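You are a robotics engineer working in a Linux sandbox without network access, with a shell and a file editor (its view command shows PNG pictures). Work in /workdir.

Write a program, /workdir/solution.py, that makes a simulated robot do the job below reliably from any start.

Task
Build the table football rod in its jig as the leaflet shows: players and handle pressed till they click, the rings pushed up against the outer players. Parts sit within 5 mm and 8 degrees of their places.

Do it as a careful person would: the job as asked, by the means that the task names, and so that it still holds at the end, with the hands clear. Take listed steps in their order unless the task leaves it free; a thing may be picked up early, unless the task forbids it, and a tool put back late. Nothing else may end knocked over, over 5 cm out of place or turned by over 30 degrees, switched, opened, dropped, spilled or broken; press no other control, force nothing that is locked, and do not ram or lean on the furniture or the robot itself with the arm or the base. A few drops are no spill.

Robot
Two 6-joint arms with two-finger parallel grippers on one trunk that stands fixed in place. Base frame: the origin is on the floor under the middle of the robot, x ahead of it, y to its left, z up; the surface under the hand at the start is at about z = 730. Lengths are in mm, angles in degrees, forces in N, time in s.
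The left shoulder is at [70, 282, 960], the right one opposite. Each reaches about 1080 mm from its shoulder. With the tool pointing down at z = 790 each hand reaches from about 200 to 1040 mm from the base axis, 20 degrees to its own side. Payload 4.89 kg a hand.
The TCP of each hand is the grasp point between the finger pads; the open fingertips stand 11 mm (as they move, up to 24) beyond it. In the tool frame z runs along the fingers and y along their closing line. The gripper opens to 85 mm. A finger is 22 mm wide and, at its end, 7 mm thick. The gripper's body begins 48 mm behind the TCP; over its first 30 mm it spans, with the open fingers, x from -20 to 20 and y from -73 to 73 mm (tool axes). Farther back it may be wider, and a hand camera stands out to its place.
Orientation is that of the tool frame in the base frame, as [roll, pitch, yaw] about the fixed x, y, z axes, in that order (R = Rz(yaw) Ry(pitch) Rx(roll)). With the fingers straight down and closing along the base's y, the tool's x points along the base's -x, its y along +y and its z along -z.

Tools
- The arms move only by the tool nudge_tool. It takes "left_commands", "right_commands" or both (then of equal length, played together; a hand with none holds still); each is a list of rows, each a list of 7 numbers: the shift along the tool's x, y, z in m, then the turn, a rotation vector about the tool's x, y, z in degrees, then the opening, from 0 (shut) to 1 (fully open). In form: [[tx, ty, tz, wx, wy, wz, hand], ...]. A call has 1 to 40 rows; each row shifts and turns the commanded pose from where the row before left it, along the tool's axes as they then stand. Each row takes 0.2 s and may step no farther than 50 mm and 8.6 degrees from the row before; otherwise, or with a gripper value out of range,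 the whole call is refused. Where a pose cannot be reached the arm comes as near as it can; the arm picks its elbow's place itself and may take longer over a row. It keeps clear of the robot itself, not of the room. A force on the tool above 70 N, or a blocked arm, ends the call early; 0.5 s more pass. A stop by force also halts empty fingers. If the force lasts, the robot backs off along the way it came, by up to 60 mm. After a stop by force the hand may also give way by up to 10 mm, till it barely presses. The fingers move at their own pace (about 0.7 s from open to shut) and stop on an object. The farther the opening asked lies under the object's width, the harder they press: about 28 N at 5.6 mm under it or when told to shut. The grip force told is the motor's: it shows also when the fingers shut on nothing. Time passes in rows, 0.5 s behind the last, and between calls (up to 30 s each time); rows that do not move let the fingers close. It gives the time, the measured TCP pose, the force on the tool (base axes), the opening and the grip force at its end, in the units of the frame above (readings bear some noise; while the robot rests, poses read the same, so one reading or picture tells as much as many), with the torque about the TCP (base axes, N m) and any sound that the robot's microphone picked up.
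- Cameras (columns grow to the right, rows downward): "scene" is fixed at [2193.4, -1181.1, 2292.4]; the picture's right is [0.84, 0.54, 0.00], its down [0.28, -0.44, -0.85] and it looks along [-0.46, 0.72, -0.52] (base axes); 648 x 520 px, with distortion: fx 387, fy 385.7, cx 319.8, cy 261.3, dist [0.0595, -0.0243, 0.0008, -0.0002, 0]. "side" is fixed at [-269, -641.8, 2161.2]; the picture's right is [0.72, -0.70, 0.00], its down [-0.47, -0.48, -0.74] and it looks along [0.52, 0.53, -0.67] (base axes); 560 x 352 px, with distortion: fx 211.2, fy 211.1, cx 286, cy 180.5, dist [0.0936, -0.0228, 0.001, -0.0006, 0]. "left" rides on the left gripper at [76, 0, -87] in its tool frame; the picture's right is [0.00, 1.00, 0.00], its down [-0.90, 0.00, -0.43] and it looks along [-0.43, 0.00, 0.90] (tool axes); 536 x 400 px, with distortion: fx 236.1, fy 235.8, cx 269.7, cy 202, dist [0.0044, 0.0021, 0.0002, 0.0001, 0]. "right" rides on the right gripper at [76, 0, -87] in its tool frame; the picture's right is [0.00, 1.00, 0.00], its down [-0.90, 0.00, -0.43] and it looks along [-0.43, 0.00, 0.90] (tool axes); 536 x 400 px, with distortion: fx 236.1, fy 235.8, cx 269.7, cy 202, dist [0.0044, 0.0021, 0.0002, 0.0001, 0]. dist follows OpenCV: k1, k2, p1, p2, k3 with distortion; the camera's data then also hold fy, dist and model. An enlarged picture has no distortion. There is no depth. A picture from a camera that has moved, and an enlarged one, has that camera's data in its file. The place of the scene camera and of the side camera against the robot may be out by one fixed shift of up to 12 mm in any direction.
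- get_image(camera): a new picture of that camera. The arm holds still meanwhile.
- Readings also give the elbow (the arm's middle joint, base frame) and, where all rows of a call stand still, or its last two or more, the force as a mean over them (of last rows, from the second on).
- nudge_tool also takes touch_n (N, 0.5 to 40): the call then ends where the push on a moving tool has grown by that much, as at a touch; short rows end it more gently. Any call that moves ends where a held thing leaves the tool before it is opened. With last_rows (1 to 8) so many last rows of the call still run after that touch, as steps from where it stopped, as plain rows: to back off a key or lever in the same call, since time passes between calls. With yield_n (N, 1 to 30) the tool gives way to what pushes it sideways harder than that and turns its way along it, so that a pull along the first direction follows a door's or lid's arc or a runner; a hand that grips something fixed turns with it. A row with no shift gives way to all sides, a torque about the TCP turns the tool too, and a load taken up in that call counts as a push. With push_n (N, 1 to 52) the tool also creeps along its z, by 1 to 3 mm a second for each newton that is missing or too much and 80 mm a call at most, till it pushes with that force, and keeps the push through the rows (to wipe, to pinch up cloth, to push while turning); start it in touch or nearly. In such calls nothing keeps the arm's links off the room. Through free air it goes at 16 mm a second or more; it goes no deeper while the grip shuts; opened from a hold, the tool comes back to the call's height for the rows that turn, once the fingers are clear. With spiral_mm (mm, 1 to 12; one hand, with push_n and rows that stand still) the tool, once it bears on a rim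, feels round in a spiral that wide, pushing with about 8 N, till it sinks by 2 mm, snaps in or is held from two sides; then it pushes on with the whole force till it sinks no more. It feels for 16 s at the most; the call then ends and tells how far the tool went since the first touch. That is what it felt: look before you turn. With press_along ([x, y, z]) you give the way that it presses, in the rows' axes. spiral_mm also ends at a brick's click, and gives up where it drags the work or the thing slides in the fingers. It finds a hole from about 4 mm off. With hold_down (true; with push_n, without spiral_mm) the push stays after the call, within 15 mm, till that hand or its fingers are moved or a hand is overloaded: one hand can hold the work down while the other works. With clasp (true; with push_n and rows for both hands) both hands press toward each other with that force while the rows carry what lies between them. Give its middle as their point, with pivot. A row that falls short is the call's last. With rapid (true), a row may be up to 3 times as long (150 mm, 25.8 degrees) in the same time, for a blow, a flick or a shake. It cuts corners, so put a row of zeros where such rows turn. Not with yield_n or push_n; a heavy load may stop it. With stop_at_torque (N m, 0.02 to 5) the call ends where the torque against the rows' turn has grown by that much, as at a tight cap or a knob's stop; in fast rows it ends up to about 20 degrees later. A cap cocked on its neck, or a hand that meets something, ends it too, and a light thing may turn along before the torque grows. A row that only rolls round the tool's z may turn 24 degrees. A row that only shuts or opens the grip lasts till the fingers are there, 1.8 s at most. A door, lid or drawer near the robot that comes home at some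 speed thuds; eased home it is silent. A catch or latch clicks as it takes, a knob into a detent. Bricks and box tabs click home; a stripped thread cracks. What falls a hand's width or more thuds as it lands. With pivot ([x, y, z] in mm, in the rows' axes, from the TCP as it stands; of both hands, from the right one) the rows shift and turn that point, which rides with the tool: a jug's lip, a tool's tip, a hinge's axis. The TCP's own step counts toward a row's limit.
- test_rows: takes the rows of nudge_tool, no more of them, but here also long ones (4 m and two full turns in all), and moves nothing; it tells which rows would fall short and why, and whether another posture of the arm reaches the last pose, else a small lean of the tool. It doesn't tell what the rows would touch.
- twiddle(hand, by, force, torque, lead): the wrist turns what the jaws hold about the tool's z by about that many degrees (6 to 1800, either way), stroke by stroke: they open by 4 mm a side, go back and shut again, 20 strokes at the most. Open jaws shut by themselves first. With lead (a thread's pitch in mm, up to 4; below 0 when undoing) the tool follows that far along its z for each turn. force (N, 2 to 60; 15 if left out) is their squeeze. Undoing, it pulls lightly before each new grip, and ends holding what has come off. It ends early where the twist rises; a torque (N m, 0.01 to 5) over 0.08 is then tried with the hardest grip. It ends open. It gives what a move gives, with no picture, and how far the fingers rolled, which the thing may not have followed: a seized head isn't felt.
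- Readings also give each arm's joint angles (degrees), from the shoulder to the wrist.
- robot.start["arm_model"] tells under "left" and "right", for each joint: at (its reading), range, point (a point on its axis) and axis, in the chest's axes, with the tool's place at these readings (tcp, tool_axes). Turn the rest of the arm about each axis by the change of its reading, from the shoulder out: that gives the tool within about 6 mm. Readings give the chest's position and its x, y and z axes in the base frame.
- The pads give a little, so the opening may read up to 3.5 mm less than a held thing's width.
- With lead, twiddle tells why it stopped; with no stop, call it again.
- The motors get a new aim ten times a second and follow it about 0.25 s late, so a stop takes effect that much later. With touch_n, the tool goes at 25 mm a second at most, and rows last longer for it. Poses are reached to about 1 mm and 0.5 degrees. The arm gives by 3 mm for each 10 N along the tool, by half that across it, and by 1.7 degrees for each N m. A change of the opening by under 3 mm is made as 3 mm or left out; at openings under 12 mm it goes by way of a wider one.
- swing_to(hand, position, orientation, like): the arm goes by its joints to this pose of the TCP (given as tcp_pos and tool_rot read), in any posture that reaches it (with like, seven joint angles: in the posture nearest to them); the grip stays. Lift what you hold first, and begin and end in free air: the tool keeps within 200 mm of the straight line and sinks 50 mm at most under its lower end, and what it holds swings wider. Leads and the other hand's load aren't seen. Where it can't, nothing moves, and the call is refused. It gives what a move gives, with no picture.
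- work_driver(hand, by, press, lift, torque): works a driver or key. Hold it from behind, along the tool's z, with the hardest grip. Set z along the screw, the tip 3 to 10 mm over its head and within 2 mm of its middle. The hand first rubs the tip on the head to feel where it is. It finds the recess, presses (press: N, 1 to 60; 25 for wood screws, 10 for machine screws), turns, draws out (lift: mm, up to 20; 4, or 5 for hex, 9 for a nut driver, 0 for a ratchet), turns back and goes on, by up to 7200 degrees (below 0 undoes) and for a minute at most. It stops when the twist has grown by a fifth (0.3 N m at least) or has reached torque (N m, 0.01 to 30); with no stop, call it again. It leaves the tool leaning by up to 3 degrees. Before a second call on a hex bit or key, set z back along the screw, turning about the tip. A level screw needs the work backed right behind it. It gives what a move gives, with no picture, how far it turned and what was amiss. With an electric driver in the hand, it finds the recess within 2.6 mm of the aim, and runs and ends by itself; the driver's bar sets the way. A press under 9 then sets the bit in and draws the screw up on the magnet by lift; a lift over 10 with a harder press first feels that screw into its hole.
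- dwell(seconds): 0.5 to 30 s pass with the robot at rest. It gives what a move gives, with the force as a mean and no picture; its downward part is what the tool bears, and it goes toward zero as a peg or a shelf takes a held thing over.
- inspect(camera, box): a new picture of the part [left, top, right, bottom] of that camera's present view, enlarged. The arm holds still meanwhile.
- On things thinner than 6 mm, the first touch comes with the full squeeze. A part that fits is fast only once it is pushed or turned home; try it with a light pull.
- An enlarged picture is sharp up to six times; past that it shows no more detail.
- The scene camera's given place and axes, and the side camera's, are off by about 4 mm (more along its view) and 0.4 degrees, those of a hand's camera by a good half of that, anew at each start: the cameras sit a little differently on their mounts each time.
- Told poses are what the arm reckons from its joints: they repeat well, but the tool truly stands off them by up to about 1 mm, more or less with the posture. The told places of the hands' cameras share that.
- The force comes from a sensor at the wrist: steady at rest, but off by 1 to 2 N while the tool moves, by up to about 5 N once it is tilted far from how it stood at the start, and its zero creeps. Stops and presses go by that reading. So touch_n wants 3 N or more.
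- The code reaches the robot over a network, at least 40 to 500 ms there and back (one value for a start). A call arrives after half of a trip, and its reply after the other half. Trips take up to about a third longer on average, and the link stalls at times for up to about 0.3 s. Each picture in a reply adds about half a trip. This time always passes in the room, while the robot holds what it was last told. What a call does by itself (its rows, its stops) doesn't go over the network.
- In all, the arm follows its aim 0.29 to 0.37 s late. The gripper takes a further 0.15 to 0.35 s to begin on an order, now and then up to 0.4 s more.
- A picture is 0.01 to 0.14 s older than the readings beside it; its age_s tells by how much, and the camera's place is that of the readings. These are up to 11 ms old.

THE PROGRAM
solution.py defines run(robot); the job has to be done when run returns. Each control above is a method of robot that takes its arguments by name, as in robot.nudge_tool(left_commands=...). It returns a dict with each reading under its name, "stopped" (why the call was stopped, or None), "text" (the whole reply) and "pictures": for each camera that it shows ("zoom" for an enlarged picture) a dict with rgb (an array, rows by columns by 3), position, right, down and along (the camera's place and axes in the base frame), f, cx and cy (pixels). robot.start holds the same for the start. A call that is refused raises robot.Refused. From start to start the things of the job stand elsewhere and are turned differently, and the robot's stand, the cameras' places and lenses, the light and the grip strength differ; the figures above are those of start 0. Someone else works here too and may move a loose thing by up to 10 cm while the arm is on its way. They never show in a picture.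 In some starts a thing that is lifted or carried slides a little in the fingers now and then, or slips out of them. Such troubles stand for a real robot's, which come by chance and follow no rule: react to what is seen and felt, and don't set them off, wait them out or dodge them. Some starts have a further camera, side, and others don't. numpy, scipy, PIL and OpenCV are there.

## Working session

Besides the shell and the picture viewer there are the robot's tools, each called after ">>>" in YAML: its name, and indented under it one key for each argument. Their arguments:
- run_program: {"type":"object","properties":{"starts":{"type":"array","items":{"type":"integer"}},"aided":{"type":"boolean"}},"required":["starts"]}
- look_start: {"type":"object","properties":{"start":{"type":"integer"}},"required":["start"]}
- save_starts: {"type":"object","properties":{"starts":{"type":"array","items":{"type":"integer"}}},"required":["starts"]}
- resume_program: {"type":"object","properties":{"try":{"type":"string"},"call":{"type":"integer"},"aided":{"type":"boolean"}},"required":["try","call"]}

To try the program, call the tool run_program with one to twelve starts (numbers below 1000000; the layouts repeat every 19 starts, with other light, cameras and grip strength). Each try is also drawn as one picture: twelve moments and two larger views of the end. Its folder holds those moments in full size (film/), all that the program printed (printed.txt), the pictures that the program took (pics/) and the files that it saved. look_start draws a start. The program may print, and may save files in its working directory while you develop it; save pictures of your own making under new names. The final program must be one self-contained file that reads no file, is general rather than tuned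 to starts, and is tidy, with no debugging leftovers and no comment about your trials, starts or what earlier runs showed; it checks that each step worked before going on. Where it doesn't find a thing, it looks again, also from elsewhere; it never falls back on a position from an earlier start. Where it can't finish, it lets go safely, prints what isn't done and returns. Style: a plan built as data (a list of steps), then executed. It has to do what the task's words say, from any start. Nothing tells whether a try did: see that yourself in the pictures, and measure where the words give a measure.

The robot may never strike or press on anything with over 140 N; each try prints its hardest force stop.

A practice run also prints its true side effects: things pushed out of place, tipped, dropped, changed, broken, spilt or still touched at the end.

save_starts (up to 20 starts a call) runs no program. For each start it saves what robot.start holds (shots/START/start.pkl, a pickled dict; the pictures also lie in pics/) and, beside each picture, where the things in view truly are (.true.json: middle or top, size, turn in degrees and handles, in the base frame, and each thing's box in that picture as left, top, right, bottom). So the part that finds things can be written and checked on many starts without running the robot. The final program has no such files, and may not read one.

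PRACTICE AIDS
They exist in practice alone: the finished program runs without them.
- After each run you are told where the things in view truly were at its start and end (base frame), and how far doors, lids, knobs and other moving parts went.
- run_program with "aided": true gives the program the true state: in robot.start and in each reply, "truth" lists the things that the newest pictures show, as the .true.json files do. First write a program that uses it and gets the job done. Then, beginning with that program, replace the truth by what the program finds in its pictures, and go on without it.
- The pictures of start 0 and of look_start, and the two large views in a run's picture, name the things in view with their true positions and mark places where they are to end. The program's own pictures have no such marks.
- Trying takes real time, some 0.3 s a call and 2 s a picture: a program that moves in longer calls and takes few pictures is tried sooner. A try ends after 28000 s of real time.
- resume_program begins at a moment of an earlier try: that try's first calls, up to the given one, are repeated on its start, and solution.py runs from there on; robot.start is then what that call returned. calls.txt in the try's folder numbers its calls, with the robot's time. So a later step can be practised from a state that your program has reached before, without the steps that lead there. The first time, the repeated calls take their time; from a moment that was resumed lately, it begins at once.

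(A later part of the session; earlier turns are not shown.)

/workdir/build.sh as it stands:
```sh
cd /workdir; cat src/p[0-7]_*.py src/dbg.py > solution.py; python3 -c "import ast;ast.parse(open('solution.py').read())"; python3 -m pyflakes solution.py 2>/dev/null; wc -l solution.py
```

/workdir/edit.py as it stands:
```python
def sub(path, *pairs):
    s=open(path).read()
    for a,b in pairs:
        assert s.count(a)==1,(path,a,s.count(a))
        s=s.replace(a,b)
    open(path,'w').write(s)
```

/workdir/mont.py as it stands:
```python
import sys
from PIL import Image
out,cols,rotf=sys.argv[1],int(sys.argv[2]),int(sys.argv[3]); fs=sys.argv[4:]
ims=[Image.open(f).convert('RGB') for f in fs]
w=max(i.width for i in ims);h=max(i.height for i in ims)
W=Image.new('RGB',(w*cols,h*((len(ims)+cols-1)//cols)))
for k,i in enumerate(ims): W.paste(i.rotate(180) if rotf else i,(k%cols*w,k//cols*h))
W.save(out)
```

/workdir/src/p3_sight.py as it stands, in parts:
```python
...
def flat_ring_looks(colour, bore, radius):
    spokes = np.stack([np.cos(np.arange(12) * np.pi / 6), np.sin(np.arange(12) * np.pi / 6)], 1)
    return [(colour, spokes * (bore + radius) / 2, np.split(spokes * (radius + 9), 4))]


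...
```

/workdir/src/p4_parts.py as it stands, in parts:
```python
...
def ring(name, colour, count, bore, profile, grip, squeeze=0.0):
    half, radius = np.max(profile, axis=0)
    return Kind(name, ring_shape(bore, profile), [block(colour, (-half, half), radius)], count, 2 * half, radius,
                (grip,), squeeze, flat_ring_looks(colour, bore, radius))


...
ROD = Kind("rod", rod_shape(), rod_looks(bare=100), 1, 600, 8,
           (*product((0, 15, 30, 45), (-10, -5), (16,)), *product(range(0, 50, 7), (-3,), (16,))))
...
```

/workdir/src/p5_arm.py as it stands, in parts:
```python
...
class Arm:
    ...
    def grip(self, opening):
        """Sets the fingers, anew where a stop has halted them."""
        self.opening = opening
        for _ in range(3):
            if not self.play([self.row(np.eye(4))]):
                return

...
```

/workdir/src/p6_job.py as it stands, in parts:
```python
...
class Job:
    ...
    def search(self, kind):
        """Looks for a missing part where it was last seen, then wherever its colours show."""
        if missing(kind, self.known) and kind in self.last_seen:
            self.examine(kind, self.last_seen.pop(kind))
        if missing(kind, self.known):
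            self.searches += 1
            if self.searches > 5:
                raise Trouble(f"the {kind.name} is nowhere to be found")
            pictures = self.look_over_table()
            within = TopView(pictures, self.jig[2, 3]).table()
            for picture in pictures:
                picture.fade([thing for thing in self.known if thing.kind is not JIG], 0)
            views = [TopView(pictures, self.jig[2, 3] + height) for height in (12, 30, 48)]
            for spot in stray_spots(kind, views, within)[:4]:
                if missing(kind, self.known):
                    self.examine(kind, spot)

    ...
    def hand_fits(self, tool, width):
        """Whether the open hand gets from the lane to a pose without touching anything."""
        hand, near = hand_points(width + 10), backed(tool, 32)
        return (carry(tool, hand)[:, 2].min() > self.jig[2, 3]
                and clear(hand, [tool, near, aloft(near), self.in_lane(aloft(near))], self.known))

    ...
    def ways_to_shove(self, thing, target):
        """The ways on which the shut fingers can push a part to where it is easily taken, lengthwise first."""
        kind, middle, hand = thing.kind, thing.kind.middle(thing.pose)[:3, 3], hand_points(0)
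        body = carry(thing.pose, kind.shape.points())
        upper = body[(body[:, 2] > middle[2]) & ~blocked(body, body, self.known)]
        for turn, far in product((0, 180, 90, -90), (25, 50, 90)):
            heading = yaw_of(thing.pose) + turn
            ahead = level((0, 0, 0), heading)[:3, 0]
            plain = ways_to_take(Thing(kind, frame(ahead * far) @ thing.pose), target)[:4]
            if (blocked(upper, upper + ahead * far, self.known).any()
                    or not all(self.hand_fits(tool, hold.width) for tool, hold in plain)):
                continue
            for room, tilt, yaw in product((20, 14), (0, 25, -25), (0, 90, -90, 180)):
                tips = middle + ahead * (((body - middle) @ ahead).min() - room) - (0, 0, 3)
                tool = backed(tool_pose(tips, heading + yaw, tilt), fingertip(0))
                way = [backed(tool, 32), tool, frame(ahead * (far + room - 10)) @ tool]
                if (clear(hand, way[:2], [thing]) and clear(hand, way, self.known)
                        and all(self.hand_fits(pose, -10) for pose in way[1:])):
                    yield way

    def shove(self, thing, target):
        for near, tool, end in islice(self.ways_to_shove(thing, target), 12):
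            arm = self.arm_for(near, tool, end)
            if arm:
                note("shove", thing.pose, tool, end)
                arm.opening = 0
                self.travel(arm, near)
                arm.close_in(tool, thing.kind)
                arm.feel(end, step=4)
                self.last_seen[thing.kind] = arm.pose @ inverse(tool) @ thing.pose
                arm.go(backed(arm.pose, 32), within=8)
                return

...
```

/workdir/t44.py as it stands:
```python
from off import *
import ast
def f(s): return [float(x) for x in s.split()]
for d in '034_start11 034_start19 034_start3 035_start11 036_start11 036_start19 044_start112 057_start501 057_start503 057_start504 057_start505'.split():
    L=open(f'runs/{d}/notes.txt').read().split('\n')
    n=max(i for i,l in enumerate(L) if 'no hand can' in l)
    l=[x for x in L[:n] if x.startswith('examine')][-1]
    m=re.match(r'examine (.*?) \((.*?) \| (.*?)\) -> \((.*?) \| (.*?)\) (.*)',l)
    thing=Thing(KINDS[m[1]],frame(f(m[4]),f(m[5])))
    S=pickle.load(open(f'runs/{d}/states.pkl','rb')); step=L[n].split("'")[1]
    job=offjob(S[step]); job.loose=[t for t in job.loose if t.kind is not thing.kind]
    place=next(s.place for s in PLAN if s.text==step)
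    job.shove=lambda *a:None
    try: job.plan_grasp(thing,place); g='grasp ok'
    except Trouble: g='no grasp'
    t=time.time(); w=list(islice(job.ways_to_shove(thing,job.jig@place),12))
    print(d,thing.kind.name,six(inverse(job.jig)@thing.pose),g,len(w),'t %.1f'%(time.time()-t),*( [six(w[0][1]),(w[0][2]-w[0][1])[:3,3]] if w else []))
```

```bash
cd /workdir && python3 - <<'E'
from edit import sub
sub('src/p6_job.py',('self.searches > 5','self.searches > 7'),
('''    def shove(self, thing, target):
''','''    def shove(self, thing, target):
        """Pushes a part out of a tight spot, if there is a way."""
'''))
E
bash build.sh && echo 'DROPS = (23, 0.3, ("rod", "spacer", "buffer", "bearing", "handle"))' >> solution.py
```

```text
1793 solution.py
```

>>> run_program:
  starts: [520,521,522,523,524]
  aided: true

```text
start 520: the program ran to its end; ended at 763 s after 460 calls; force stops 0; side effects: none; picture: runs/063_start520/film.png
truly, at the start (base frame, mm): player back shell middle [435.0, 389.0, 739.0], turned -49.0 degrees; player back shell middle [328.0, -178.0, 739.0], turned -159.0 degrees; player back shell middle [392.0, -468.0, 739.0], turned 38.0 degrees; football rod middle [631.0, -30.0, 758.0], turned 0.0 degrees; spacer middle [572.0, 124.0, 749.0], turned 0.0 degrees; buffer middle [572.0, -24.0, 751.0], turned 91.0 degrees; spacer middle [572.0, 199.0, 749.0], turned 0.0 degrees; buffer middle [572.0, -89.0, 751.0], turned -90.0 degrees; bearing middle [572.0, 55.0, 753.0], turned 180.0 degrees; player front shell middle [560.0, 398.0, 737.0], turned 31.0 degrees; player front shell middle [342.0, 113.0, 737.0], turned 2.0 degrees; player front shell middle [435.0, -306.0, 737.0], turned 103.0 degrees; rod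 handle middle [572.0, -205.0, 750.0], turned -2.0 degrees; leaflet middle [804.0, 67.0, 863.0], turned -80.0 degrees
truly, at the end (base frame, mm): player back shell middle [456.0, 199.0, 770.0], turned -90.0 degrees; player back shell middle [457.0, 11.0, 770.0], turned -90.0 degrees; player back shell middle [456.0, -180.0, 770.0], turned -90.0 degrees; football rod middle [475.0, -23.0, 775.0], turned 180.0 degrees; spacer middle [476.0, -203.0, 774.0], turned 0.0 degrees; buffer middle [475.0, 242.0, 774.0], turned 1.0 degrees; spacer middle [475.0, 222.0, 774.0], turned 0.0 degrees; buffer middle [476.0, -223.0, 774.0], turned 0.0 degrees; bearing middle [475.0, -247.0, 774.0], turned 179.0 degrees; player front shell middle [456.0, 199.0, 782.0], turned -90.0 degrees; player front shell middle [457.0, 11.0, 782.0], turned -90.0 degrees; player front shell middle [456.0, -180.0, 782.0], turned -90.0 degrees; rod handle middle [475.0, -323.0, 774.0], turned 0.0 degrees; wash nozzle middle [370.0, -840.0, 746.0], turned -90.0 degrees; wash nozzle middle [430.0, -840.0, 746.0], turned -90.0 degrees; wash nozzle middle [490.0, -840.0, 746.0], turned -90.0 degrees
Trouble in 'thread the left spacer': the spacer slipped out of the fingers
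The rod is built.

start 521: the program ran to its end; ended at 861 s after 445 calls; force stops 0; side effects: none; picture: runs/063_start521/film.png
truly, at the start (base frame, mm): player back shell middle [483.0, 183.0, 739.0], turned -98.0 degrees; player back shell middle [397.0, -210.0, 739.0], turned 136.0 degrees; player back shell middle [537.0, -585.0, 739.0], turned -70.0 degrees; football rod middle [731.0, -130.0, 758.0], turned 0.0 degrees; spacer middle [671.0, 24.0, 749.0], turned 0.0 degrees; buffer middle [672.0, -124.0, 751.0], turned 91.0 degrees; spacer middle [672.0, 99.0, 749.0], turned 0.0 degrees; buffer middle [672.0, -189.0, 751.0], turned -90.0 degrees; bearing middle [672.0, -45.0, 753.0], turned 180.0 degrees; player front shell middle [572.0, 289.0, 737.0], turned 39.0 degrees; player front shell middle [426.0, 62.0, 737.0], turned -1.0 degrees; player front shell middle [495.0, -439.0, 737.0], turned 130.0 degrees; rod handle middle [672.0, -305.0, 750.0], turned -2.0 degrees; leaflet middle [909.0, -130.0, 863.0], turned -82.0 degrees
truly, at the end (base frame, mm): player back shell middle [556.0, 99.0, 770.0], turned -90.0 degrees; player back shell middle [556.0, -89.0, 770.0], turned -90.0 degrees; player back shell middle [557.0, -280.0, 770.0], turned -90.0 degrees; football rod middle [576.0, -123.0, 775.0], turned -180.0 degrees; spacer middle [576.0, -303.0, 774.0], turned 180.0 degrees; buffer middle [575.0, 142.0, 774.0], turned 1.0 degrees; spacer middle [575.0, 122.0, 774.0], turned 1.0 degrees; buffer middle [576.0, -323.0, 774.0], turned 0.0 degrees; bearing middle [576.0, -347.0, 774.0], turned 0.0 degrees; player front shell middle [556.0, 99.0, 782.0], turned -90.0 degrees; player front shell middle [556.0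, -90.0, 782.0], turned -90.0 degrees; player front shell middle [557.0, -280.0, 782.0], turned -90.0 degrees; rod handle middle [576.0, -423.0, 774.0], turned 1.0 degrees
Trouble in 'lay the middle front shell': the front shell slipped out of the fingers
The rod is built.

start 522: the program ran to its end; ended at 820 s after 486 calls; force stops 0; side effects: none; picture: runs/063_start522/film.png
truly, at the start (base frame, mm): player back shell middle [500.0, 288.0, 739.0], turned 82.0 degrees; player back shell middle [331.0, -233.0, 739.0], turned 35.0 degrees; player back shell middle [356.0, -410.0, 739.0], turned 11.0 degrees; football rod middle [631.0, -30.0, 758.0], turned 0.0 degrees; spacer middle [572.0, 124.0, 749.0], turned 0.0 degrees; buffer middle [572.0, -24.0, 751.0], turned 91.0 degrees; spacer middle [572.0, 199.0, 749.0], turned 0.0 degrees; buffer middle [572.0, -89.0, 751.0], turned -90.0 degrees; bearing middle [572.0, 55.0, 753.0], turned 180.0 degrees; player front shell middle [408.0, 400.0, 737.0], turned 55.0 degrees; player front shell middle [329.0, 200.0, 737.0], turned 157.0 degrees; player front shell middle [473.0, -349.0, 737.0], turned 67.0 degrees; rod handle middle [572.0, -205.0, 750.0], turned -2.0 degrees; leaflet middle [808.0, -73.0, 863.0], turned -92.0 degrees
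truly, at the end (base frame, mm): player back shell middle [456.0, 199.0, 770.0], turned -90.0 degrees; player back shell middle [456.0, 11.0, 770.0], turned -90.0 degrees; player back shell middle [456.0, -180.0, 770.0], turned -90.0 degrees; football rod middle [475.0, -23.0, 775.0], turned -180.0 degrees; spacer middle [476.0, -203.0, 774.0], turned 0.0 degrees; buffer middle [474.0, 242.0, 774.0], turned 168.0 degrees; spacer middle [475.0, 222.0, 774.0], turned 1.0 degrees; buffer middle [476.0, -223.0, 774.0], turned -180.0 degrees; bearing middle [476.0, -248.0, 774.0], turned -180.0 degrees; player front shell middle [456.0, 199.0, 782.0], turned -90.0 degrees; player front shell middle [456.0, 11.0, 782.0], turned -90.0 degrees; player front shell middle [456.0, -180.0, 782.0], turned -90.0 degrees; rod handle middle [476.0, -323.0, 774.0], turned -180.0 degrees; wash nozzle middle [370.0, -840.0, 746.0], turned -90.0 degrees; wash nozzle middle [430.0, -840.0, 746.0], turned -90.0 degrees; wash nozzle middle [490.0, -840.0, 746.0], turned -90.0 degrees
Trouble in 'put the handle on': the handle slipped out of the fingers
Trouble in 'put the handle on': the handle slipped out of the fingers
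Trouble in 'put the handle on': the handle slipped out of the fingers
The rod is built.

start 523: the program ran to its end; ended at 892 s after 339 calls; force stops 0; side effects: none; picture: runs/063_start523/film.png
truly, at the start (base frame, mm): player back shell middle [697.0, 238.0, 739.0], turned 169.0 degrees; player back shell middle [611.0, -439.0, 739.0], turned -32.0 degrees; player back shell middle [482.0, -343.0, 739.0], turned 155.0 degrees; football rod middle [781.0, -130.0, 758.0], turned 0.0 degrees; spacer middle [721.0, 24.0, 749.0], turned 0.0 degrees; buffer middle [722.0, -124.0, 751.0], turned 91.0 degrees; spacer middle [722.0, 99.0, 749.0], turned 0.0 degrees; buffer middle [722.0, -189.0, 751.0], turned -90.0 degrees; bearing middle [722.0, -45.0, 753.0], turned 180.0 degrees; player front shell middle [527.0, 222.0, 737.0], turned 119.0 degrees; player front shell middle [484.0, -101.0, 737.0], turned -12.0 degrees; player front shell middle [560.0, -639.0, 737.0], turned 80.0 degrees; rod handle middle [722.0, -305.0, 750.0], turned -2.0 degrees
truly, at the end (base frame, mm): player back shell middle [606.0, 100.0, 770.0], turned -90.0 degrees; player back shell middle [606.0, -281.0, 770.0], turned -90.0 degrees; player back shell middle [606.0, -90.0, 770.0], turned -90.0 degrees; football rod middle [689.0, -134.0, 740.0], turned 154.0 degrees; spacer middle [719.0, 13.0, 743.0], turned 46.0 degrees; buffer middle [734.0, -124.0, 755.0], turned 180.0 degrees; spacer middle [722.0, 95.0, 749.0], turned -3.0 degrees; buffer middle [722.0, -189.0, 751.0], turned -90.0 degrees; bearing middle [824.0, -201.0, 740.0], turned 2.0 degrees; player front shell middle [527.0, 222.0, 737.0], turned 119.0 degrees; player front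 shell middle [484.0, -101.0, 737.0], turned -12.0 degrees; player front shell middle [560.0, -639.0, 737.0], turned 80.0 degrees; rod handle middle [722.0, -305.0, 750.0], turned -2.0 degrees
Trouble in 'lay the left back shell': the back shell slipped out of the fingers
Trouble in 'lay the left back shell': the back shell slipped out of the fingers
Trouble in 'lay the right back shell': the back shell slipped out of the fingers
Trouble in 'lay the rod': the rod slipped out of the fingers
Trouble in 'lay the rod': no hand could take the rod where it lay
Trouble in 'lay the rod': no hand could take the rod where it lay
Trouble in 'lay the rod': no hand could take the rod where it lay
Trouble in 'lay the rod': no hand could take the rod where it lay
Trouble in 'lay the rod': no hand could take the rod where it lay
Trouble in 'lay the rod': no hand could take the rod where it lay
Not done: lay the rod; lay the left front shell; press the left player shut; lay the middle front shell; press the middle player shut; lay the right front shell; press the right player shut; thread the left spacer; thread the left buffer; thread the right spacer; thread the right buffer; thread the bearing; put the handle on; press the left player if it has popped open; press the middle player if it has popped open; press the right player if it has popped open; press the handle home; push the right rings up; push the left rings up; make sure that the players and the handle hold

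start 524: the program ran to its end; ended at 691 s after 353 calls; force stops 0; side effects: none; picture: runs/063_start524/film.png
truly, at the start (base frame, mm): player back shell middle [457.0, 410.0, 739.0], turned -100.0 degrees; player back shell middle [366.0, -103.0, 739.0], turned -17.0 degrees; player back shell middle [456.0, -476.0, 739.0], turned 46.0 degrees; football rod middle [681.0, -30.0, 758.0], turned 0.0 degrees; spacer middle [622.0, 124.0, 749.0], turned 0.0 degrees; buffer middle [622.0, -24.0, 751.0], turned 91.0 degrees; spacer middle [622.0, 199.0, 749.0], turned 0.0 degrees; buffer middle [622.0, -89.0, 751.0], turned -90.0 degrees; bearing middle [622.0, 55.0, 753.0], turned 180.0 degrees; player front shell middle [368.0, 227.0, 737.0], turned -161.0 degrees; player front shell middle [356.0, 52.0, 737.0], turned -8.0 degrees; player front shell middle [453.0, -323.0, 737.0], turned -121.0 degrees; rod handle middle [622.0, -205.0, 750.0], turned -2.0 degrees; leaflet middle [826.0, -106.0, 863.0], turned -93.0 degrees
truly, at the end (base frame, mm): player back shell middle [507.0, 199.0, 770.0], turned -90.0 degrees; player back shell middle [507.0, 9.0, 770.0], turned -90.0 degrees; player back shell middle [507.0, -180.0, 770.0], turned -90.0 degrees; football rod middle [526.0, -26.0, 775.0], turned -180.0 degrees; spacer middle [590.0, -93.0, 745.0], turned 175.0 degrees; buffer middle [525.0, 243.0, 774.0], turned 0.0 degrees; spacer middle [525.0, 223.0, 774.0], turned -1.0 degrees; buffer middle [622.0, -89.0, 751.0], turned -1.0 degrees; bearing middle [622.0, 55.0, 753.0], turned 180.0 degrees; player front shell middle [507.0, 199.0, 782.0], turned -90.0 degrees; player front shell middle [507.0, 9.0, 782.0],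 turned -90.0 degrees; player front shell middle [507.0, -180.0, 782.0], turned -90.0 degrees; rod handle middle [622.0, -205.0, 750.0], turned -2.0 degrees; wash nozzle middle [420.0, -840.0, 746.0], turned -90.0 degrees; wash nozzle middle [480.0, -840.0, 746.0], turned -90.0 degrees; wash nozzle middle [540.0, -840.0, 746.0], turned -90.0 degrees
Trouble in 'thread the right spacer': the spacer slipped out of the fingers
Trouble in 'thread the right spacer': no hand could take the spacer where it lay
Trouble in 'thread the right spacer': no hand could take the spacer where it lay
Trouble in 'thread the right spacer': no hand could take the spacer where it lay
Trouble in 'thread the right spacer': no hand could take the spacer where it lay
Trouble in 'thread the right spacer': no hand could take the spacer where it lay
Trouble in 'thread the right spacer': no hand could take the spacer where it lay
Not done: thread the right spacer; thread the right buffer; thread the bearing; put the handle on; press the left player if it has popped open; press the middle player if it has popped open; press the right player if it has popped open; press the handle home; push the right rings up; push the left rings up; make sure that the players and the handle hold
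```

```bash
cd /workdir && export OMP_NUM_THREADS=1 && awk '/STEP put the handle on/{c++} c>=1' runs/063_start522/notes.txt | grep -v "^   looks\|TRUTH" | cut -c1-170 | head -50; echo; awk '/DROP/{c++} c>=1' runs/063_start524/notes.txt | grep -v "^   looks" | cut -c1-170 | head -14;  grep -v "^   looks" runs/063_start523/notes.txt | grep "grasp\|Trouble\|shove\|examine\|DROP" | cut -c1-150 | head -30; python3 mont.py v/m.png 3 0 $(ls runs/063_start524/pics/*.png | tail -3) $(ls runs/063_start523/pics/*.png | tail -3)
```

```text
STEP put the handle on
look handle (1.2 -0.2 -1.5 | 0.0 0.0 -0.0) 0.94
look handle (-0.3 -0.1 0.4 | 0.0 0.0 -0.1) 0.98
grasp right (571.9 -220.3 765.8 | -127.3 -127.1 -0.0) 31.60 hold (15.0 0.0 15.7 | 0.0 180.0 0.0) 0.00
      CALL 355 588.70 None heard: thud
      DROP handle (532.1 -292.6 859.2 | 104.4 99.1 73.7) lean True call 355
Trouble in 'put the handle on': the handle slipped out of the fingers
STEP put the handle on
      TRUE rod handle [605.0, -244.0, 750.0] -74.00 95 [730.0, 771.0]
examine handle (541.5 -273.5 749.9 | -0.0 -0.0 -109.2) -> (541.5 -273.5 749.9 | -0.0 -0.0 -109.2) 0.00
examine handle (598.0 -240.0 749.9 | 0.0 0.0 120.0) -> (607.3 -243.4 744.9 | -5.6 -0.8 -73.0) 0.57
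look handle (-0.2 -2.7 0.3 | 0.0 0.0 3.3) 0.78
look handle (0.0 0.1 -0.0 | -0.0 0.0 0.0) 0.74
grasp right (610.9 -256.3 761.5 | 102.4 147.3 -8.0) 31.60 hold (15.0 0.0 15.7 | 0.0 180.0 0.0) 0.00
      CALL 401 679.20 stopped in row 1 (right hand): the held thing left the tool; the commanded pose is now the measured  
Trouble in 'put the handle on': the handle slipped out of the fingers
STEP put the handle on
      TRUE rod handle [607.0, -237.0, 750.0] 3.00 95 [726.0, 775.0]
examine handle (605.2 -244.2 749.9 | 0.0 0.0 -69.8) -> (606.9 -236.1 750.3 | -7.5 12.1 -70.8) 0.91
look handle (0.4 -0.1 -0.9 | 0.0 -0.9 -0.4) 0.94
look handle (-0.3 -0.2 0.5 | -0.0 0.3 0.3) 0.95
grasp right (612.0 -251.6 764.7 | -103.0 -142.6 -3.7) 31.30 hold (15.0 0.0 15.7 | 0.0 180.0 0.0) 0.00
      CALL 421 712.50 stopped in row 4 (right hand): the held thing left the tool; the commanded pose is now the measured  
Trouble in 'put the handle on': the handle slipped out of the fingers
STEP put the handle on
      TRUE rod handle [563.0, -252.0, 754.0] -159.00 91 [732.0, 776.0]
examine handle (606.2 -236.7 749.9 | 0.0 0.0 -71.7) -> (563.2 -251.6 753.9 | -18.9 14.0 -64.1) 1.02
examine handle (563.2 -251.6 749.9 | 0.0 0.0 -64.6) -> (563.2 -251.8 754.2 | -8.8 7.8 -64.8) 0.90
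look handle (0.3 -0.2 -0.2 | 0.0 -0.1 -0.1) 1.11
look handle (-0.1 0.2 0.3 | 0.0 -0.1 -0.1) 1.01
grasp right (569.7 -266.2 769.6 | -96.6 -151.0 -2.4) 31.30 hold (15.0 0.0 15.7 | 0.0 180.0 0.0) 0.00
      TRUE rod handle [474.0, -387.0, 775.0] -179.00 90 [754.0, 795.0]
load handle (-0.4 0.2 -0.3 | 0.0 -0.3 -0.1) 0.99 wide (-0.3 0.2 -1.1 | 0.0 -0.3 -0.2) 0.99
rod (-2.2 1.2 -0.0 | -0.0 -0.0 -0.0) 0.96
enter 0 0 (12.1 -0.4 0.1 | -0.2 -0.2 0.2) [0.0 -0.6 -0.5]
slide (0.3 -0.3 0.3 | 0.2 0.2 0.1) [0.3 -1.0 -0.1]
      TRUE rod handle [476.0, -326.0, 774.0] 177.00 91 [752.0, 795.0]
gap handle (0.4 0.8 -1.2 | -0.2 0.1 0.3) 1.06 0.00
AT call 456 cpu 140.03 MB 270
STEP press the left player if it has popped open
AT call 456 cpu 140.03 MB 270
STEP press the middle player if it has popped open
AT call 456 cpu 140.03 MB 270
STEP press the right player if it has popped open
AT call 456 cpu 140.03 MB 270
STEP press the handle home
gap handle (0.3 0.7 -1.6 | -0.2 0.1 0.4) 1.01 0.00
pushed (6.1 -0.1 -0.5 | 0.1 -0.1 0.0)
      CALL 466 787.70 None heard: snap
pressed (7.4 0.0 -0.6 | -0.0 -0.1 0.0)

      DROP spacer (560.3 -179.2 834.3 | 127.7 126.8 -0.1) lean False call 288
Trouble in 'thread the right spacer': the spacer slipped out of the fingers
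STEP thread the right spacer
      TRUE spacer [590.0, -93.0, 745.0] 175.00 90 [723.0, 766.0]
examine spacer (560.1 -173.9 749.6 | -0.0 -0.0 -90.3) -> (590.0 -92.8 744.7 | 0.0 0.3 84.4) 0.77
examine spacer (590.0 -92.8 749.6 | 0.0 0.0 84.4) -> (589.8 -92.9 744.8 | 0.1 -0.1 84.2) 0.86
      TRUTH ([590.0, -93.0, 745.0], 175.0, 90, [723.0, 766.0]) ([525.0, 223.0, 774.0], -1.0, 90, [758.0, 790.0])
      TRUTH ([590.0, -93.0, 745.0], 175.0, 90, [723.0, 766.0]) ([525.0, 223.0, 774.0], -1.0, 90, [758.0, 790.0])
Trouble in 'thread the right spacer': no hand could take the spacer where it lay
STEP thread the right spacer
examine spacer (589.8 -92.9 749.6 | 0.0 0.0 84.2) -> (589.6 -92.9 745.1 | 0.2 -0.2 84.4) 0.90
      TRUTH ([590.0, -93.0, 745.0], 175.0, 90, [723.0, 766.0]) ([525.0, 223.0, 774.0], -1.0, 90, [758.0, 790.0])
Trouble in 'thread the right spacer': no hand could take the spacer where it lay
STEP thread the right spacer
examine back shell (698.0 239.4 750.5 | -0.0 -0.0 -101.7) -> (759.3 302.6 743.0 | -96.8 115.5 -38.4) 0.68
examine back shell (759.3 302.6 750.5 | 0.0 0.0 79.6) -> (763.4 301.9 729.5 | 0.1 0.1 -99.7) 0.95
grasp left (766.3 317.5 756.9 | 137.7 115.9 0.0) 27.90 hold (-15.0 0.0 26.6 | 0.0 180.0 0.0) 0.00
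Trouble in 'lay the left back shell': the back shell slipped out of the fingers
examine back shell (763.2 302.3 750.5 | -0.0 -0.0 -99.8) -> (747.2 289.3 729.4 | -0.3 -0.0 -102.7) 0.88
grasp left (750.0 304.1 756.8 | 140.5 112.5 0.2) 27.90 hold (-15.0 0.0 26.6 | 0.0 180.0 0.0) 0.00
Trouble in 'lay the left back shell': the back shell slipped out of the fingers
examine back shell (685.3 221.0 750.5 | 0.0 0.0 -67.4) -> (703.2 248.6 729.6 | 0.2 -0.2 -83.4) 0.90
grasp left (701.3 263.2 756.8 | -119.8 -134.2 0.0) 27.90 hold (-15.0 0.0 26.6 | 0.0 180.0 0.0) 0.00
grasp right (488.0 -329.0 756.2 | -152.5 -95.5 -0.3) 27.90 hold (-15.0 0.0 26.6 | 0.0 180.0 0.0) 0.00
grasp right (602.9 -451.6 756.8 | -87.8 156.8 0.2) 27.90 hold (-15.0 0.0 26.6 | 0.0 180.0 0.0) 0.00
Trouble in 'lay the right back shell': the back shell slipped out of the fingers
examine back shell (605.8 -298.9 750.5 | 0.0 0.0 6.9) -> (599.6 -344.2 730.3 | -1.0 0.5 -7.8) 0.85
examine back shell (599.6 -344.2 750.5 | 0.0 0.0 -7.8) -> (599.4 -344.0 730.9 | -0.9 0.5 -7.6) 0.87
grasp right (655.8 -351.1 757.5 | -11.9 -179.5 -0.5) 19.90 hold (57.0 0.0 26.5 | 0.0 180.0 0.0) 86
examine back shell (499.9 -400.2 750.5 | 0.0 0.0 -0.1) -> (500.3 -400.3 730.6 | 0.3 0.5 -0.1) 0.87
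grasp right (485.1 -400.4 756.6 | 0.2 -179.9 0.2) 27.90 hold (-15.0 0.0 26.6 | 0.0 180.0 0.0) 0.00
grasp right (777.8 -129.8 772.4 | 121.2 120.4 12.9) 15.60 hold (-0.0 0.0 14.0 | 0.0 180.0 0.0) 0.00
      DROP rod (626.0 -125.1 834.6 | -127.6 -126.9 0.1) lean False call 274
Trouble in 'lay the rod': the rod slipped out of the fingers
examine rod (626.0 -125.1 750.5 | -0.0 -0.0 -90.3) -> (690.3 -132.0 739.9 | 0.0 0.0 -90.6) 0.63
examine rod (690.3 -132.0 750.5 | -0.0 -0.0 -90.6) -> (689.4 -132.5 740.7 | 0.0 0.0 -90.5) 0.72
Trouble in 'lay the rod': no hand could take the rod where it lay
examine rod (689.4 -132.5 750.5 | -0.0 -0.0 -90.5) -> (689.7 -133.0 739.6 | 0.4 0.4 -90.4) 0.77
Trouble in 'lay the rod': no hand could take the rod where it lay
examine rod (689.7 -133.0 750.5 | -0.0 -0.0 -90.4) -> (689.7 -131.5 739.4 | 0.1 0.1 -90.5) 0.78
Trouble in 'lay the rod': no hand could take the rod where it lay
examine rod (689.7 -131.5 750.5 | -0.0 -0.0 -90.5) -> (689.5 -132.3 740.3 | 0.1 0.1 -90.5) 0.70
Trouble in 'lay the rod': no hand could take the rod where it lay
examine rod (689.5 -132.3 750.5 | -0.0 -0.0 -90.5) -> (689.4 -132.9 740.9 | 0.1 0.1 -90.4) 0.72
```

View /workdir/v/m.png

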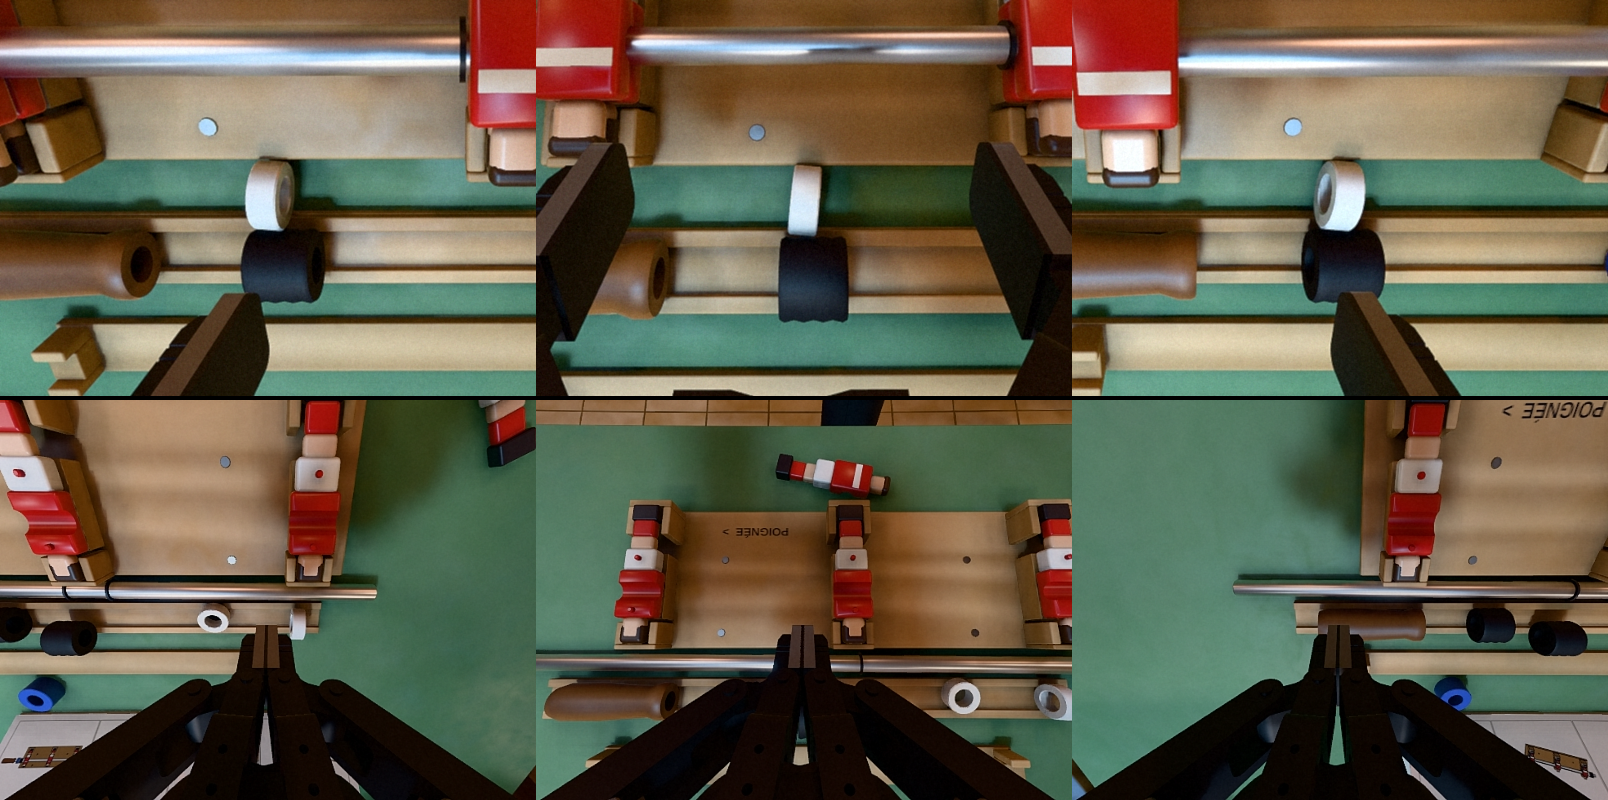

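```bash
cd /workdir && export OMP_NUM_THREADS=1 && cp -r src bak/src_1450 && python3 - <<'E'
from edit import sub
sub('src/p4_parts.py',('''                (grip,), squeeze, flat_ring_looks(colour, bore, radius))''','''                (grip, (grip[0], -2, grip[2])), squeeze, flat_ring_looks(colour, bore, radius))'''))
sub('src/p6_job.py',
('''product((0, 180, 90, -90), (25, 50, 90)):''','''product((0, 180, 90, -90), (25, 50, 260 if kind is ROD else 90)):'''),
('''target)[:4]
''','''target)[:12]
'''),
('''                    or not all(self.hand_fits(tool, hold.width) for tool, hold in plain)):''','''                    or not any(self.hand_fits(tool, hold.width + 4) for tool, hold in plain)):'''),
('''            for room, tilt, yaw in product((20, 14), (0, 25, -25), (0, 90, -90, 180)):
                tips = middle + ahead * (((body - middle) @ ahead).min() - room) - (0, 0, 3)
''','''            for rise, room, tilt, yaw in product((-9, -3, 4), (20, 14), (0, 25, -25), (0, 90, -90, 180)):
                tips = middle + ahead * (((body - middle) @ ahead).min() - room) + (0, 0, rise)
'''))
E
sed -i "s/^for d in '034_start11.*/for d in sys.argv[1:]:/; s/l=\[x for x in L\[:n\]/l=[x for x in L[:n]/; s/if 'no hand can' in l/if 'no hand c' in l/" t44.py
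(python3 t44.py 063_start523 057_start503 057_start501 034_start11 > v/a.txt & python3 t44.py 063_start524 057_start504 057_start505 034_start3 036_start11 035_start11 > v/b.txt; wait); cat v/a.txt v/b.txt; grep -n "grips" src/p[4-7]*.py
```

```text
063_start523 rod [ 84.22 -42.92  11.01   0.29   0.12 -90.2 ] no grasp 12 t 8.7 [691.53 186.05 756.4    0.63 180.    -0.  ] [  -1.89 -269.99    0.  ]
057_start503 buffer [121.86  13.61  23.48 -26.84  -0.51 174.89] grasp ok 12 t 4.2 [541.12  24.33 768.4    4.99 179.93  -0.  ] [34.95 -1.94  0.  ]
057_start501 buffer [ 88.83  78.69  20.62  97.27 -10.64 145.01] grasp ok 12 t 2.8 [ 582.73   81.85  764.3  -179.54   12.9     0.  ] [-34.64   5.     0.  ]
034_start11 rod [147.98 -40.29   9.69   0.54   0.51 -89.65] grasp ok 0 t 13.1
063_start524 spacer [  85.19 -102.31   15.01   -0.06   -0.12   84.57] no grasp 12 t 3.7 [ 587.47 -118.22  759.4  -121.03  133.24    0.  ] [ 5.75 59.72  0.  ]
057_start504 handle [  85.66 -200.21   16.64   -3.61    3.83  -89.75] no grasp 12 t 3.4 [ 700.82 -221.32  759.14    0.07 -155.      0.02] [  0.03 -35.     0.  ]
057_start505 buffer [  46.81  152.93   28.67    0.24    0.06 -104.6 ] no grasp 0 t 7.1
034_start3 spacer [ -8.02 189.99  41.02  98.29 -25.8  138.61] no grasp 0 t 2.0
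036_start11 rod [ 91.89 -41.46  16.73   1.5    1.24 -94.71] no grasp 0 t 14.5
035_start11 rod [148.67 -36.37   9.67   0.26   0.36 -88.78] grasp ok 0 t 13.7
src/p4_parts.py:11:    grips: tuple = ()         # x and z of the fingertips, and the width between them
src/p4_parts.py:39:BACK = Kind("back shell", shell_shape(False), shell_looks(False), 3, 128, grips=(HIPS, CHEST))
src/p4_parts.py:40:FRONT = Kind("front shell", shell_shape(True), shell_looks(True), 3, 128, grips=(HIPS, KNEES, HEAD))
src/p4_parts.py:217:    for (rank, tilt), (order, grip), flip in product(enumerate((0, 15, -12, 30)), enumerate(kind.grips), flips):
src/p4_parts.py:220:        yield Hold(grip_pose((7.5 - kind.length / 2, -17, kind.grips[0][2]), 0, 57), kind.grips[0][2], 40)
src/p6_job.py:201:        squashed = np.diag([1, arm.width / kind.grips[0][2] if kind.squeeze else 1, 1, 1])
src/p6_job.py:517:        self.travel(arm, raised(thing.pose @ grip_pose(kind.grips[0]), 45))
src/p6_job.py:536:        arm.opening = behind[2] if behind else kind.grips[0][2] + 10
src/p6_job.py:542:        tool, inward = middle @ grip_pose(behind or kind.grips[0]), -middle[:3, 0]
```

```bash
cd /workdir && ls && cat final.sh && ls bak && ls runs | tail -5
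```

```text
bak
brief.sh
build.sh
bundle.py
cal.pkl
cases.pkl
cases.py
coldev.py
core.py
dev.py
dimfit.py
edit.py
exp1.py
exp2.py
exp3.py
exp4.py
exp5.py
final.sh
fit3.pkl
fit3.py
fit4.pkl
fit4.py
fit5.py
fit6.py
fitjig.py
fitparts.py
fitparts2.py
fitshell.py
jigpar.pkl
lay.py
lib0.py
lib1.py
mapdev.py
mont.py
off.py
pics
res.py
rp.py
runs
seats.pkl
shots
solution.py
src
stage1.py
start0
t1.py
t10.py
t11.py
t12.py
t13.py
t14.py
t15.py
t16.py
t17.py
t18.py
t19.py
t2.py
t20.py
t21.py
t22.py
t23.py
t24.py
t25.py
t26.py
t27.py
t28.py
t29.py
t3.py
t30.py
t31.py
t32.py
t33.py
t34.py
t35.py
t36.py
t37.py
t4.py
t40.py
t41.py
t42.py
t43.py
t44.py
t45.py
t46.py
t47.py
t48.py
t5.py
t6.py
t7.py
t8.py
t9.py
v
vis.py
cd /workdir; cat src/p[0-7]_*.py | grep -v '^ *note(.*)$' > solution.py
python3 - <<'P'
import ast,re,collections
s=open('solution.py').read(); t=ast.parse(s)
print(len(s.split('\n')),'lines; notes left:',len(re.findall(r'\bnote\(',s)))
for n,l in enumerate(s.split('\n'),1):
    if len(l)>120: print('LONG',n,len(l),l.strip()[:150])
words=collections.Counter(re.findall(r'[A-Za-z_]\w*',s))
for node in ast.walk(t):
    if isinstance(node,(ast.FunctionDef,ast.ClassDef)) and words[node.name]<2 and node.name not in('run',): print('UNUSED',node.name)
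    if isinstance(node,ast.Attribute) and isinstance(node.ctx,ast.Store) and words[node.attr]<2: print('UNUSED attr',node.attr)
    if isinstance(node,(ast.FunctionDef,ast.Module)):
        st={n.id for n in ast.walk(node) if isinstance(n,ast.Name) and isinstance(n.ctx,ast.Store)}
        if isinstance(node,ast.FunctionDef): st|={a.arg for a in node.args.args if a.arg!='self'}
        ld={n.id for n in ast.walk(node) if isinstance(n,ast.Name) and isinstance(n.ctx,ast.Load)}
        if st-ld-{'_'}: print('UNUSED in',getattr(node,'name','module'),st-ld-{'_'})
    if isinstance(node,(ast.Import,ast.ImportFrom)):
        for a in node.names:
            if words[a.asname or a.name]<2: print('UNUSED import',a.name)
P
final_0808.py
final_1200.py
final_1236.py
final_19of19.py
src_0638
src_0746
src_0926
src_1210
src_1236
src_1450
src_ctx_a
src_ctx_b
063_start520
063_start521
063_start522
063_start523
063_start524
```

```bash
cd /workdir && bash final.sh && cp solution.py bak/final_1455.py && cp -r src bak/src_1455 && diff bak/final_1236.py solution.py
```

```text
1606 lines; notes left: 0
UNUSED in module {'cost', 'direct', 'vital', 'CELL', 'SIZE', 'length', 'grips', 'CORNER', 'flat_looks'}
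625c625
<                 (grip,), squeeze, flat_ring_looks(colour, bore, radius))
---
>                 (grip, (grip[0], -2, grip[2])), squeeze, flat_ring_looks(colour, bore, radius))
635c635
<            (*product((0, 15, 30, 45), (-10, -5), (16,)), (0, -3, 16)))
---
>            (*product((0, 15, 30, 45), (-10, -5), (16,)), *product(range(0, 50, 7), (-3,), (16,))))
1148c1148
<             if self.searches > 5:
---
>             if self.searches > 7:
1233c1233,1268
<         raise Trouble(f"the {kind.name} lies where no hand can take it")
---
>         if self.misses > 1:
>             self.shove(thing, target)
>         raise Trouble(f"no hand could take the {kind.name} where it lay")
> 
>     def ways_to_shove(self, thing, target):
>         """The ways on which the shut fingers can push a part to where it is easily taken, lengthwise first."""
>         kind, middle, hand = thing.kind, thing.kind.middle(thing.pose)[:3, 3], hand_points(0)
>         body = carry(thing.pose, kind.shape.points())
>         upper = body[(body[:, 2] > middle[2]) & ~blocked(body, body, self.known)]
>         for turn, far in product((0, 180, 90, -90), (25, 50, 260 if kind is ROD else 90)):
>             heading = yaw_of(thing.pose) + turn
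>             ahead = level((0, 0, 0), heading)[:3, 0]
>             plain = ways_to_take(Thing(kind, frame(ahead * far) @ thing.pose), target)[:12]
>             if (blocked(upper, upper + ahead * far, self.known).any()
>                     or not any(self.hand_fits(tool, hold.width + 4) for tool, hold in plain)):
>                 continue
>             for rise, room, tilt, yaw in product((-9, -3, 4), (20, 14), (0, 25, -25), (0, 90, -90, 180)):
>                 tips = middle + ahead * (((body - middle) @ ahead).min() - room) + (0, 0, rise)
>                 tool = backed(tool_pose(tips, heading + yaw, tilt), fingertip(0))
>                 way = [backed(tool, 32), tool, frame(ahead * (far + room - 10)) @ tool]
>                 if (clear(hand, way[:2], [thing]) and clear(hand, way, self.known)
>                         and all(self.hand_fits(pose, -10) for pose in way[1:])):
>                     yield way
> 
>     def shove(self, thing, target):
>         """Pushes a part out of a tight spot, if there is a way."""
>         for near, tool, end in islice(self.ways_to_shove(thing, target), 12):
>             arm = self.arm_for(near, tool, end)
>             if arm:
>                 arm.opening = 0
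>                 self.travel(arm, near)
>                 arm.close_in(tool, thing.kind)
>                 arm.feel(end, step=4)
>                 self.last_seen[thing.kind] = arm.pose @ inverse(tool) @ thing.pose
>                 arm.go(backed(arm.pose, 32), within=8)
>                 return
```

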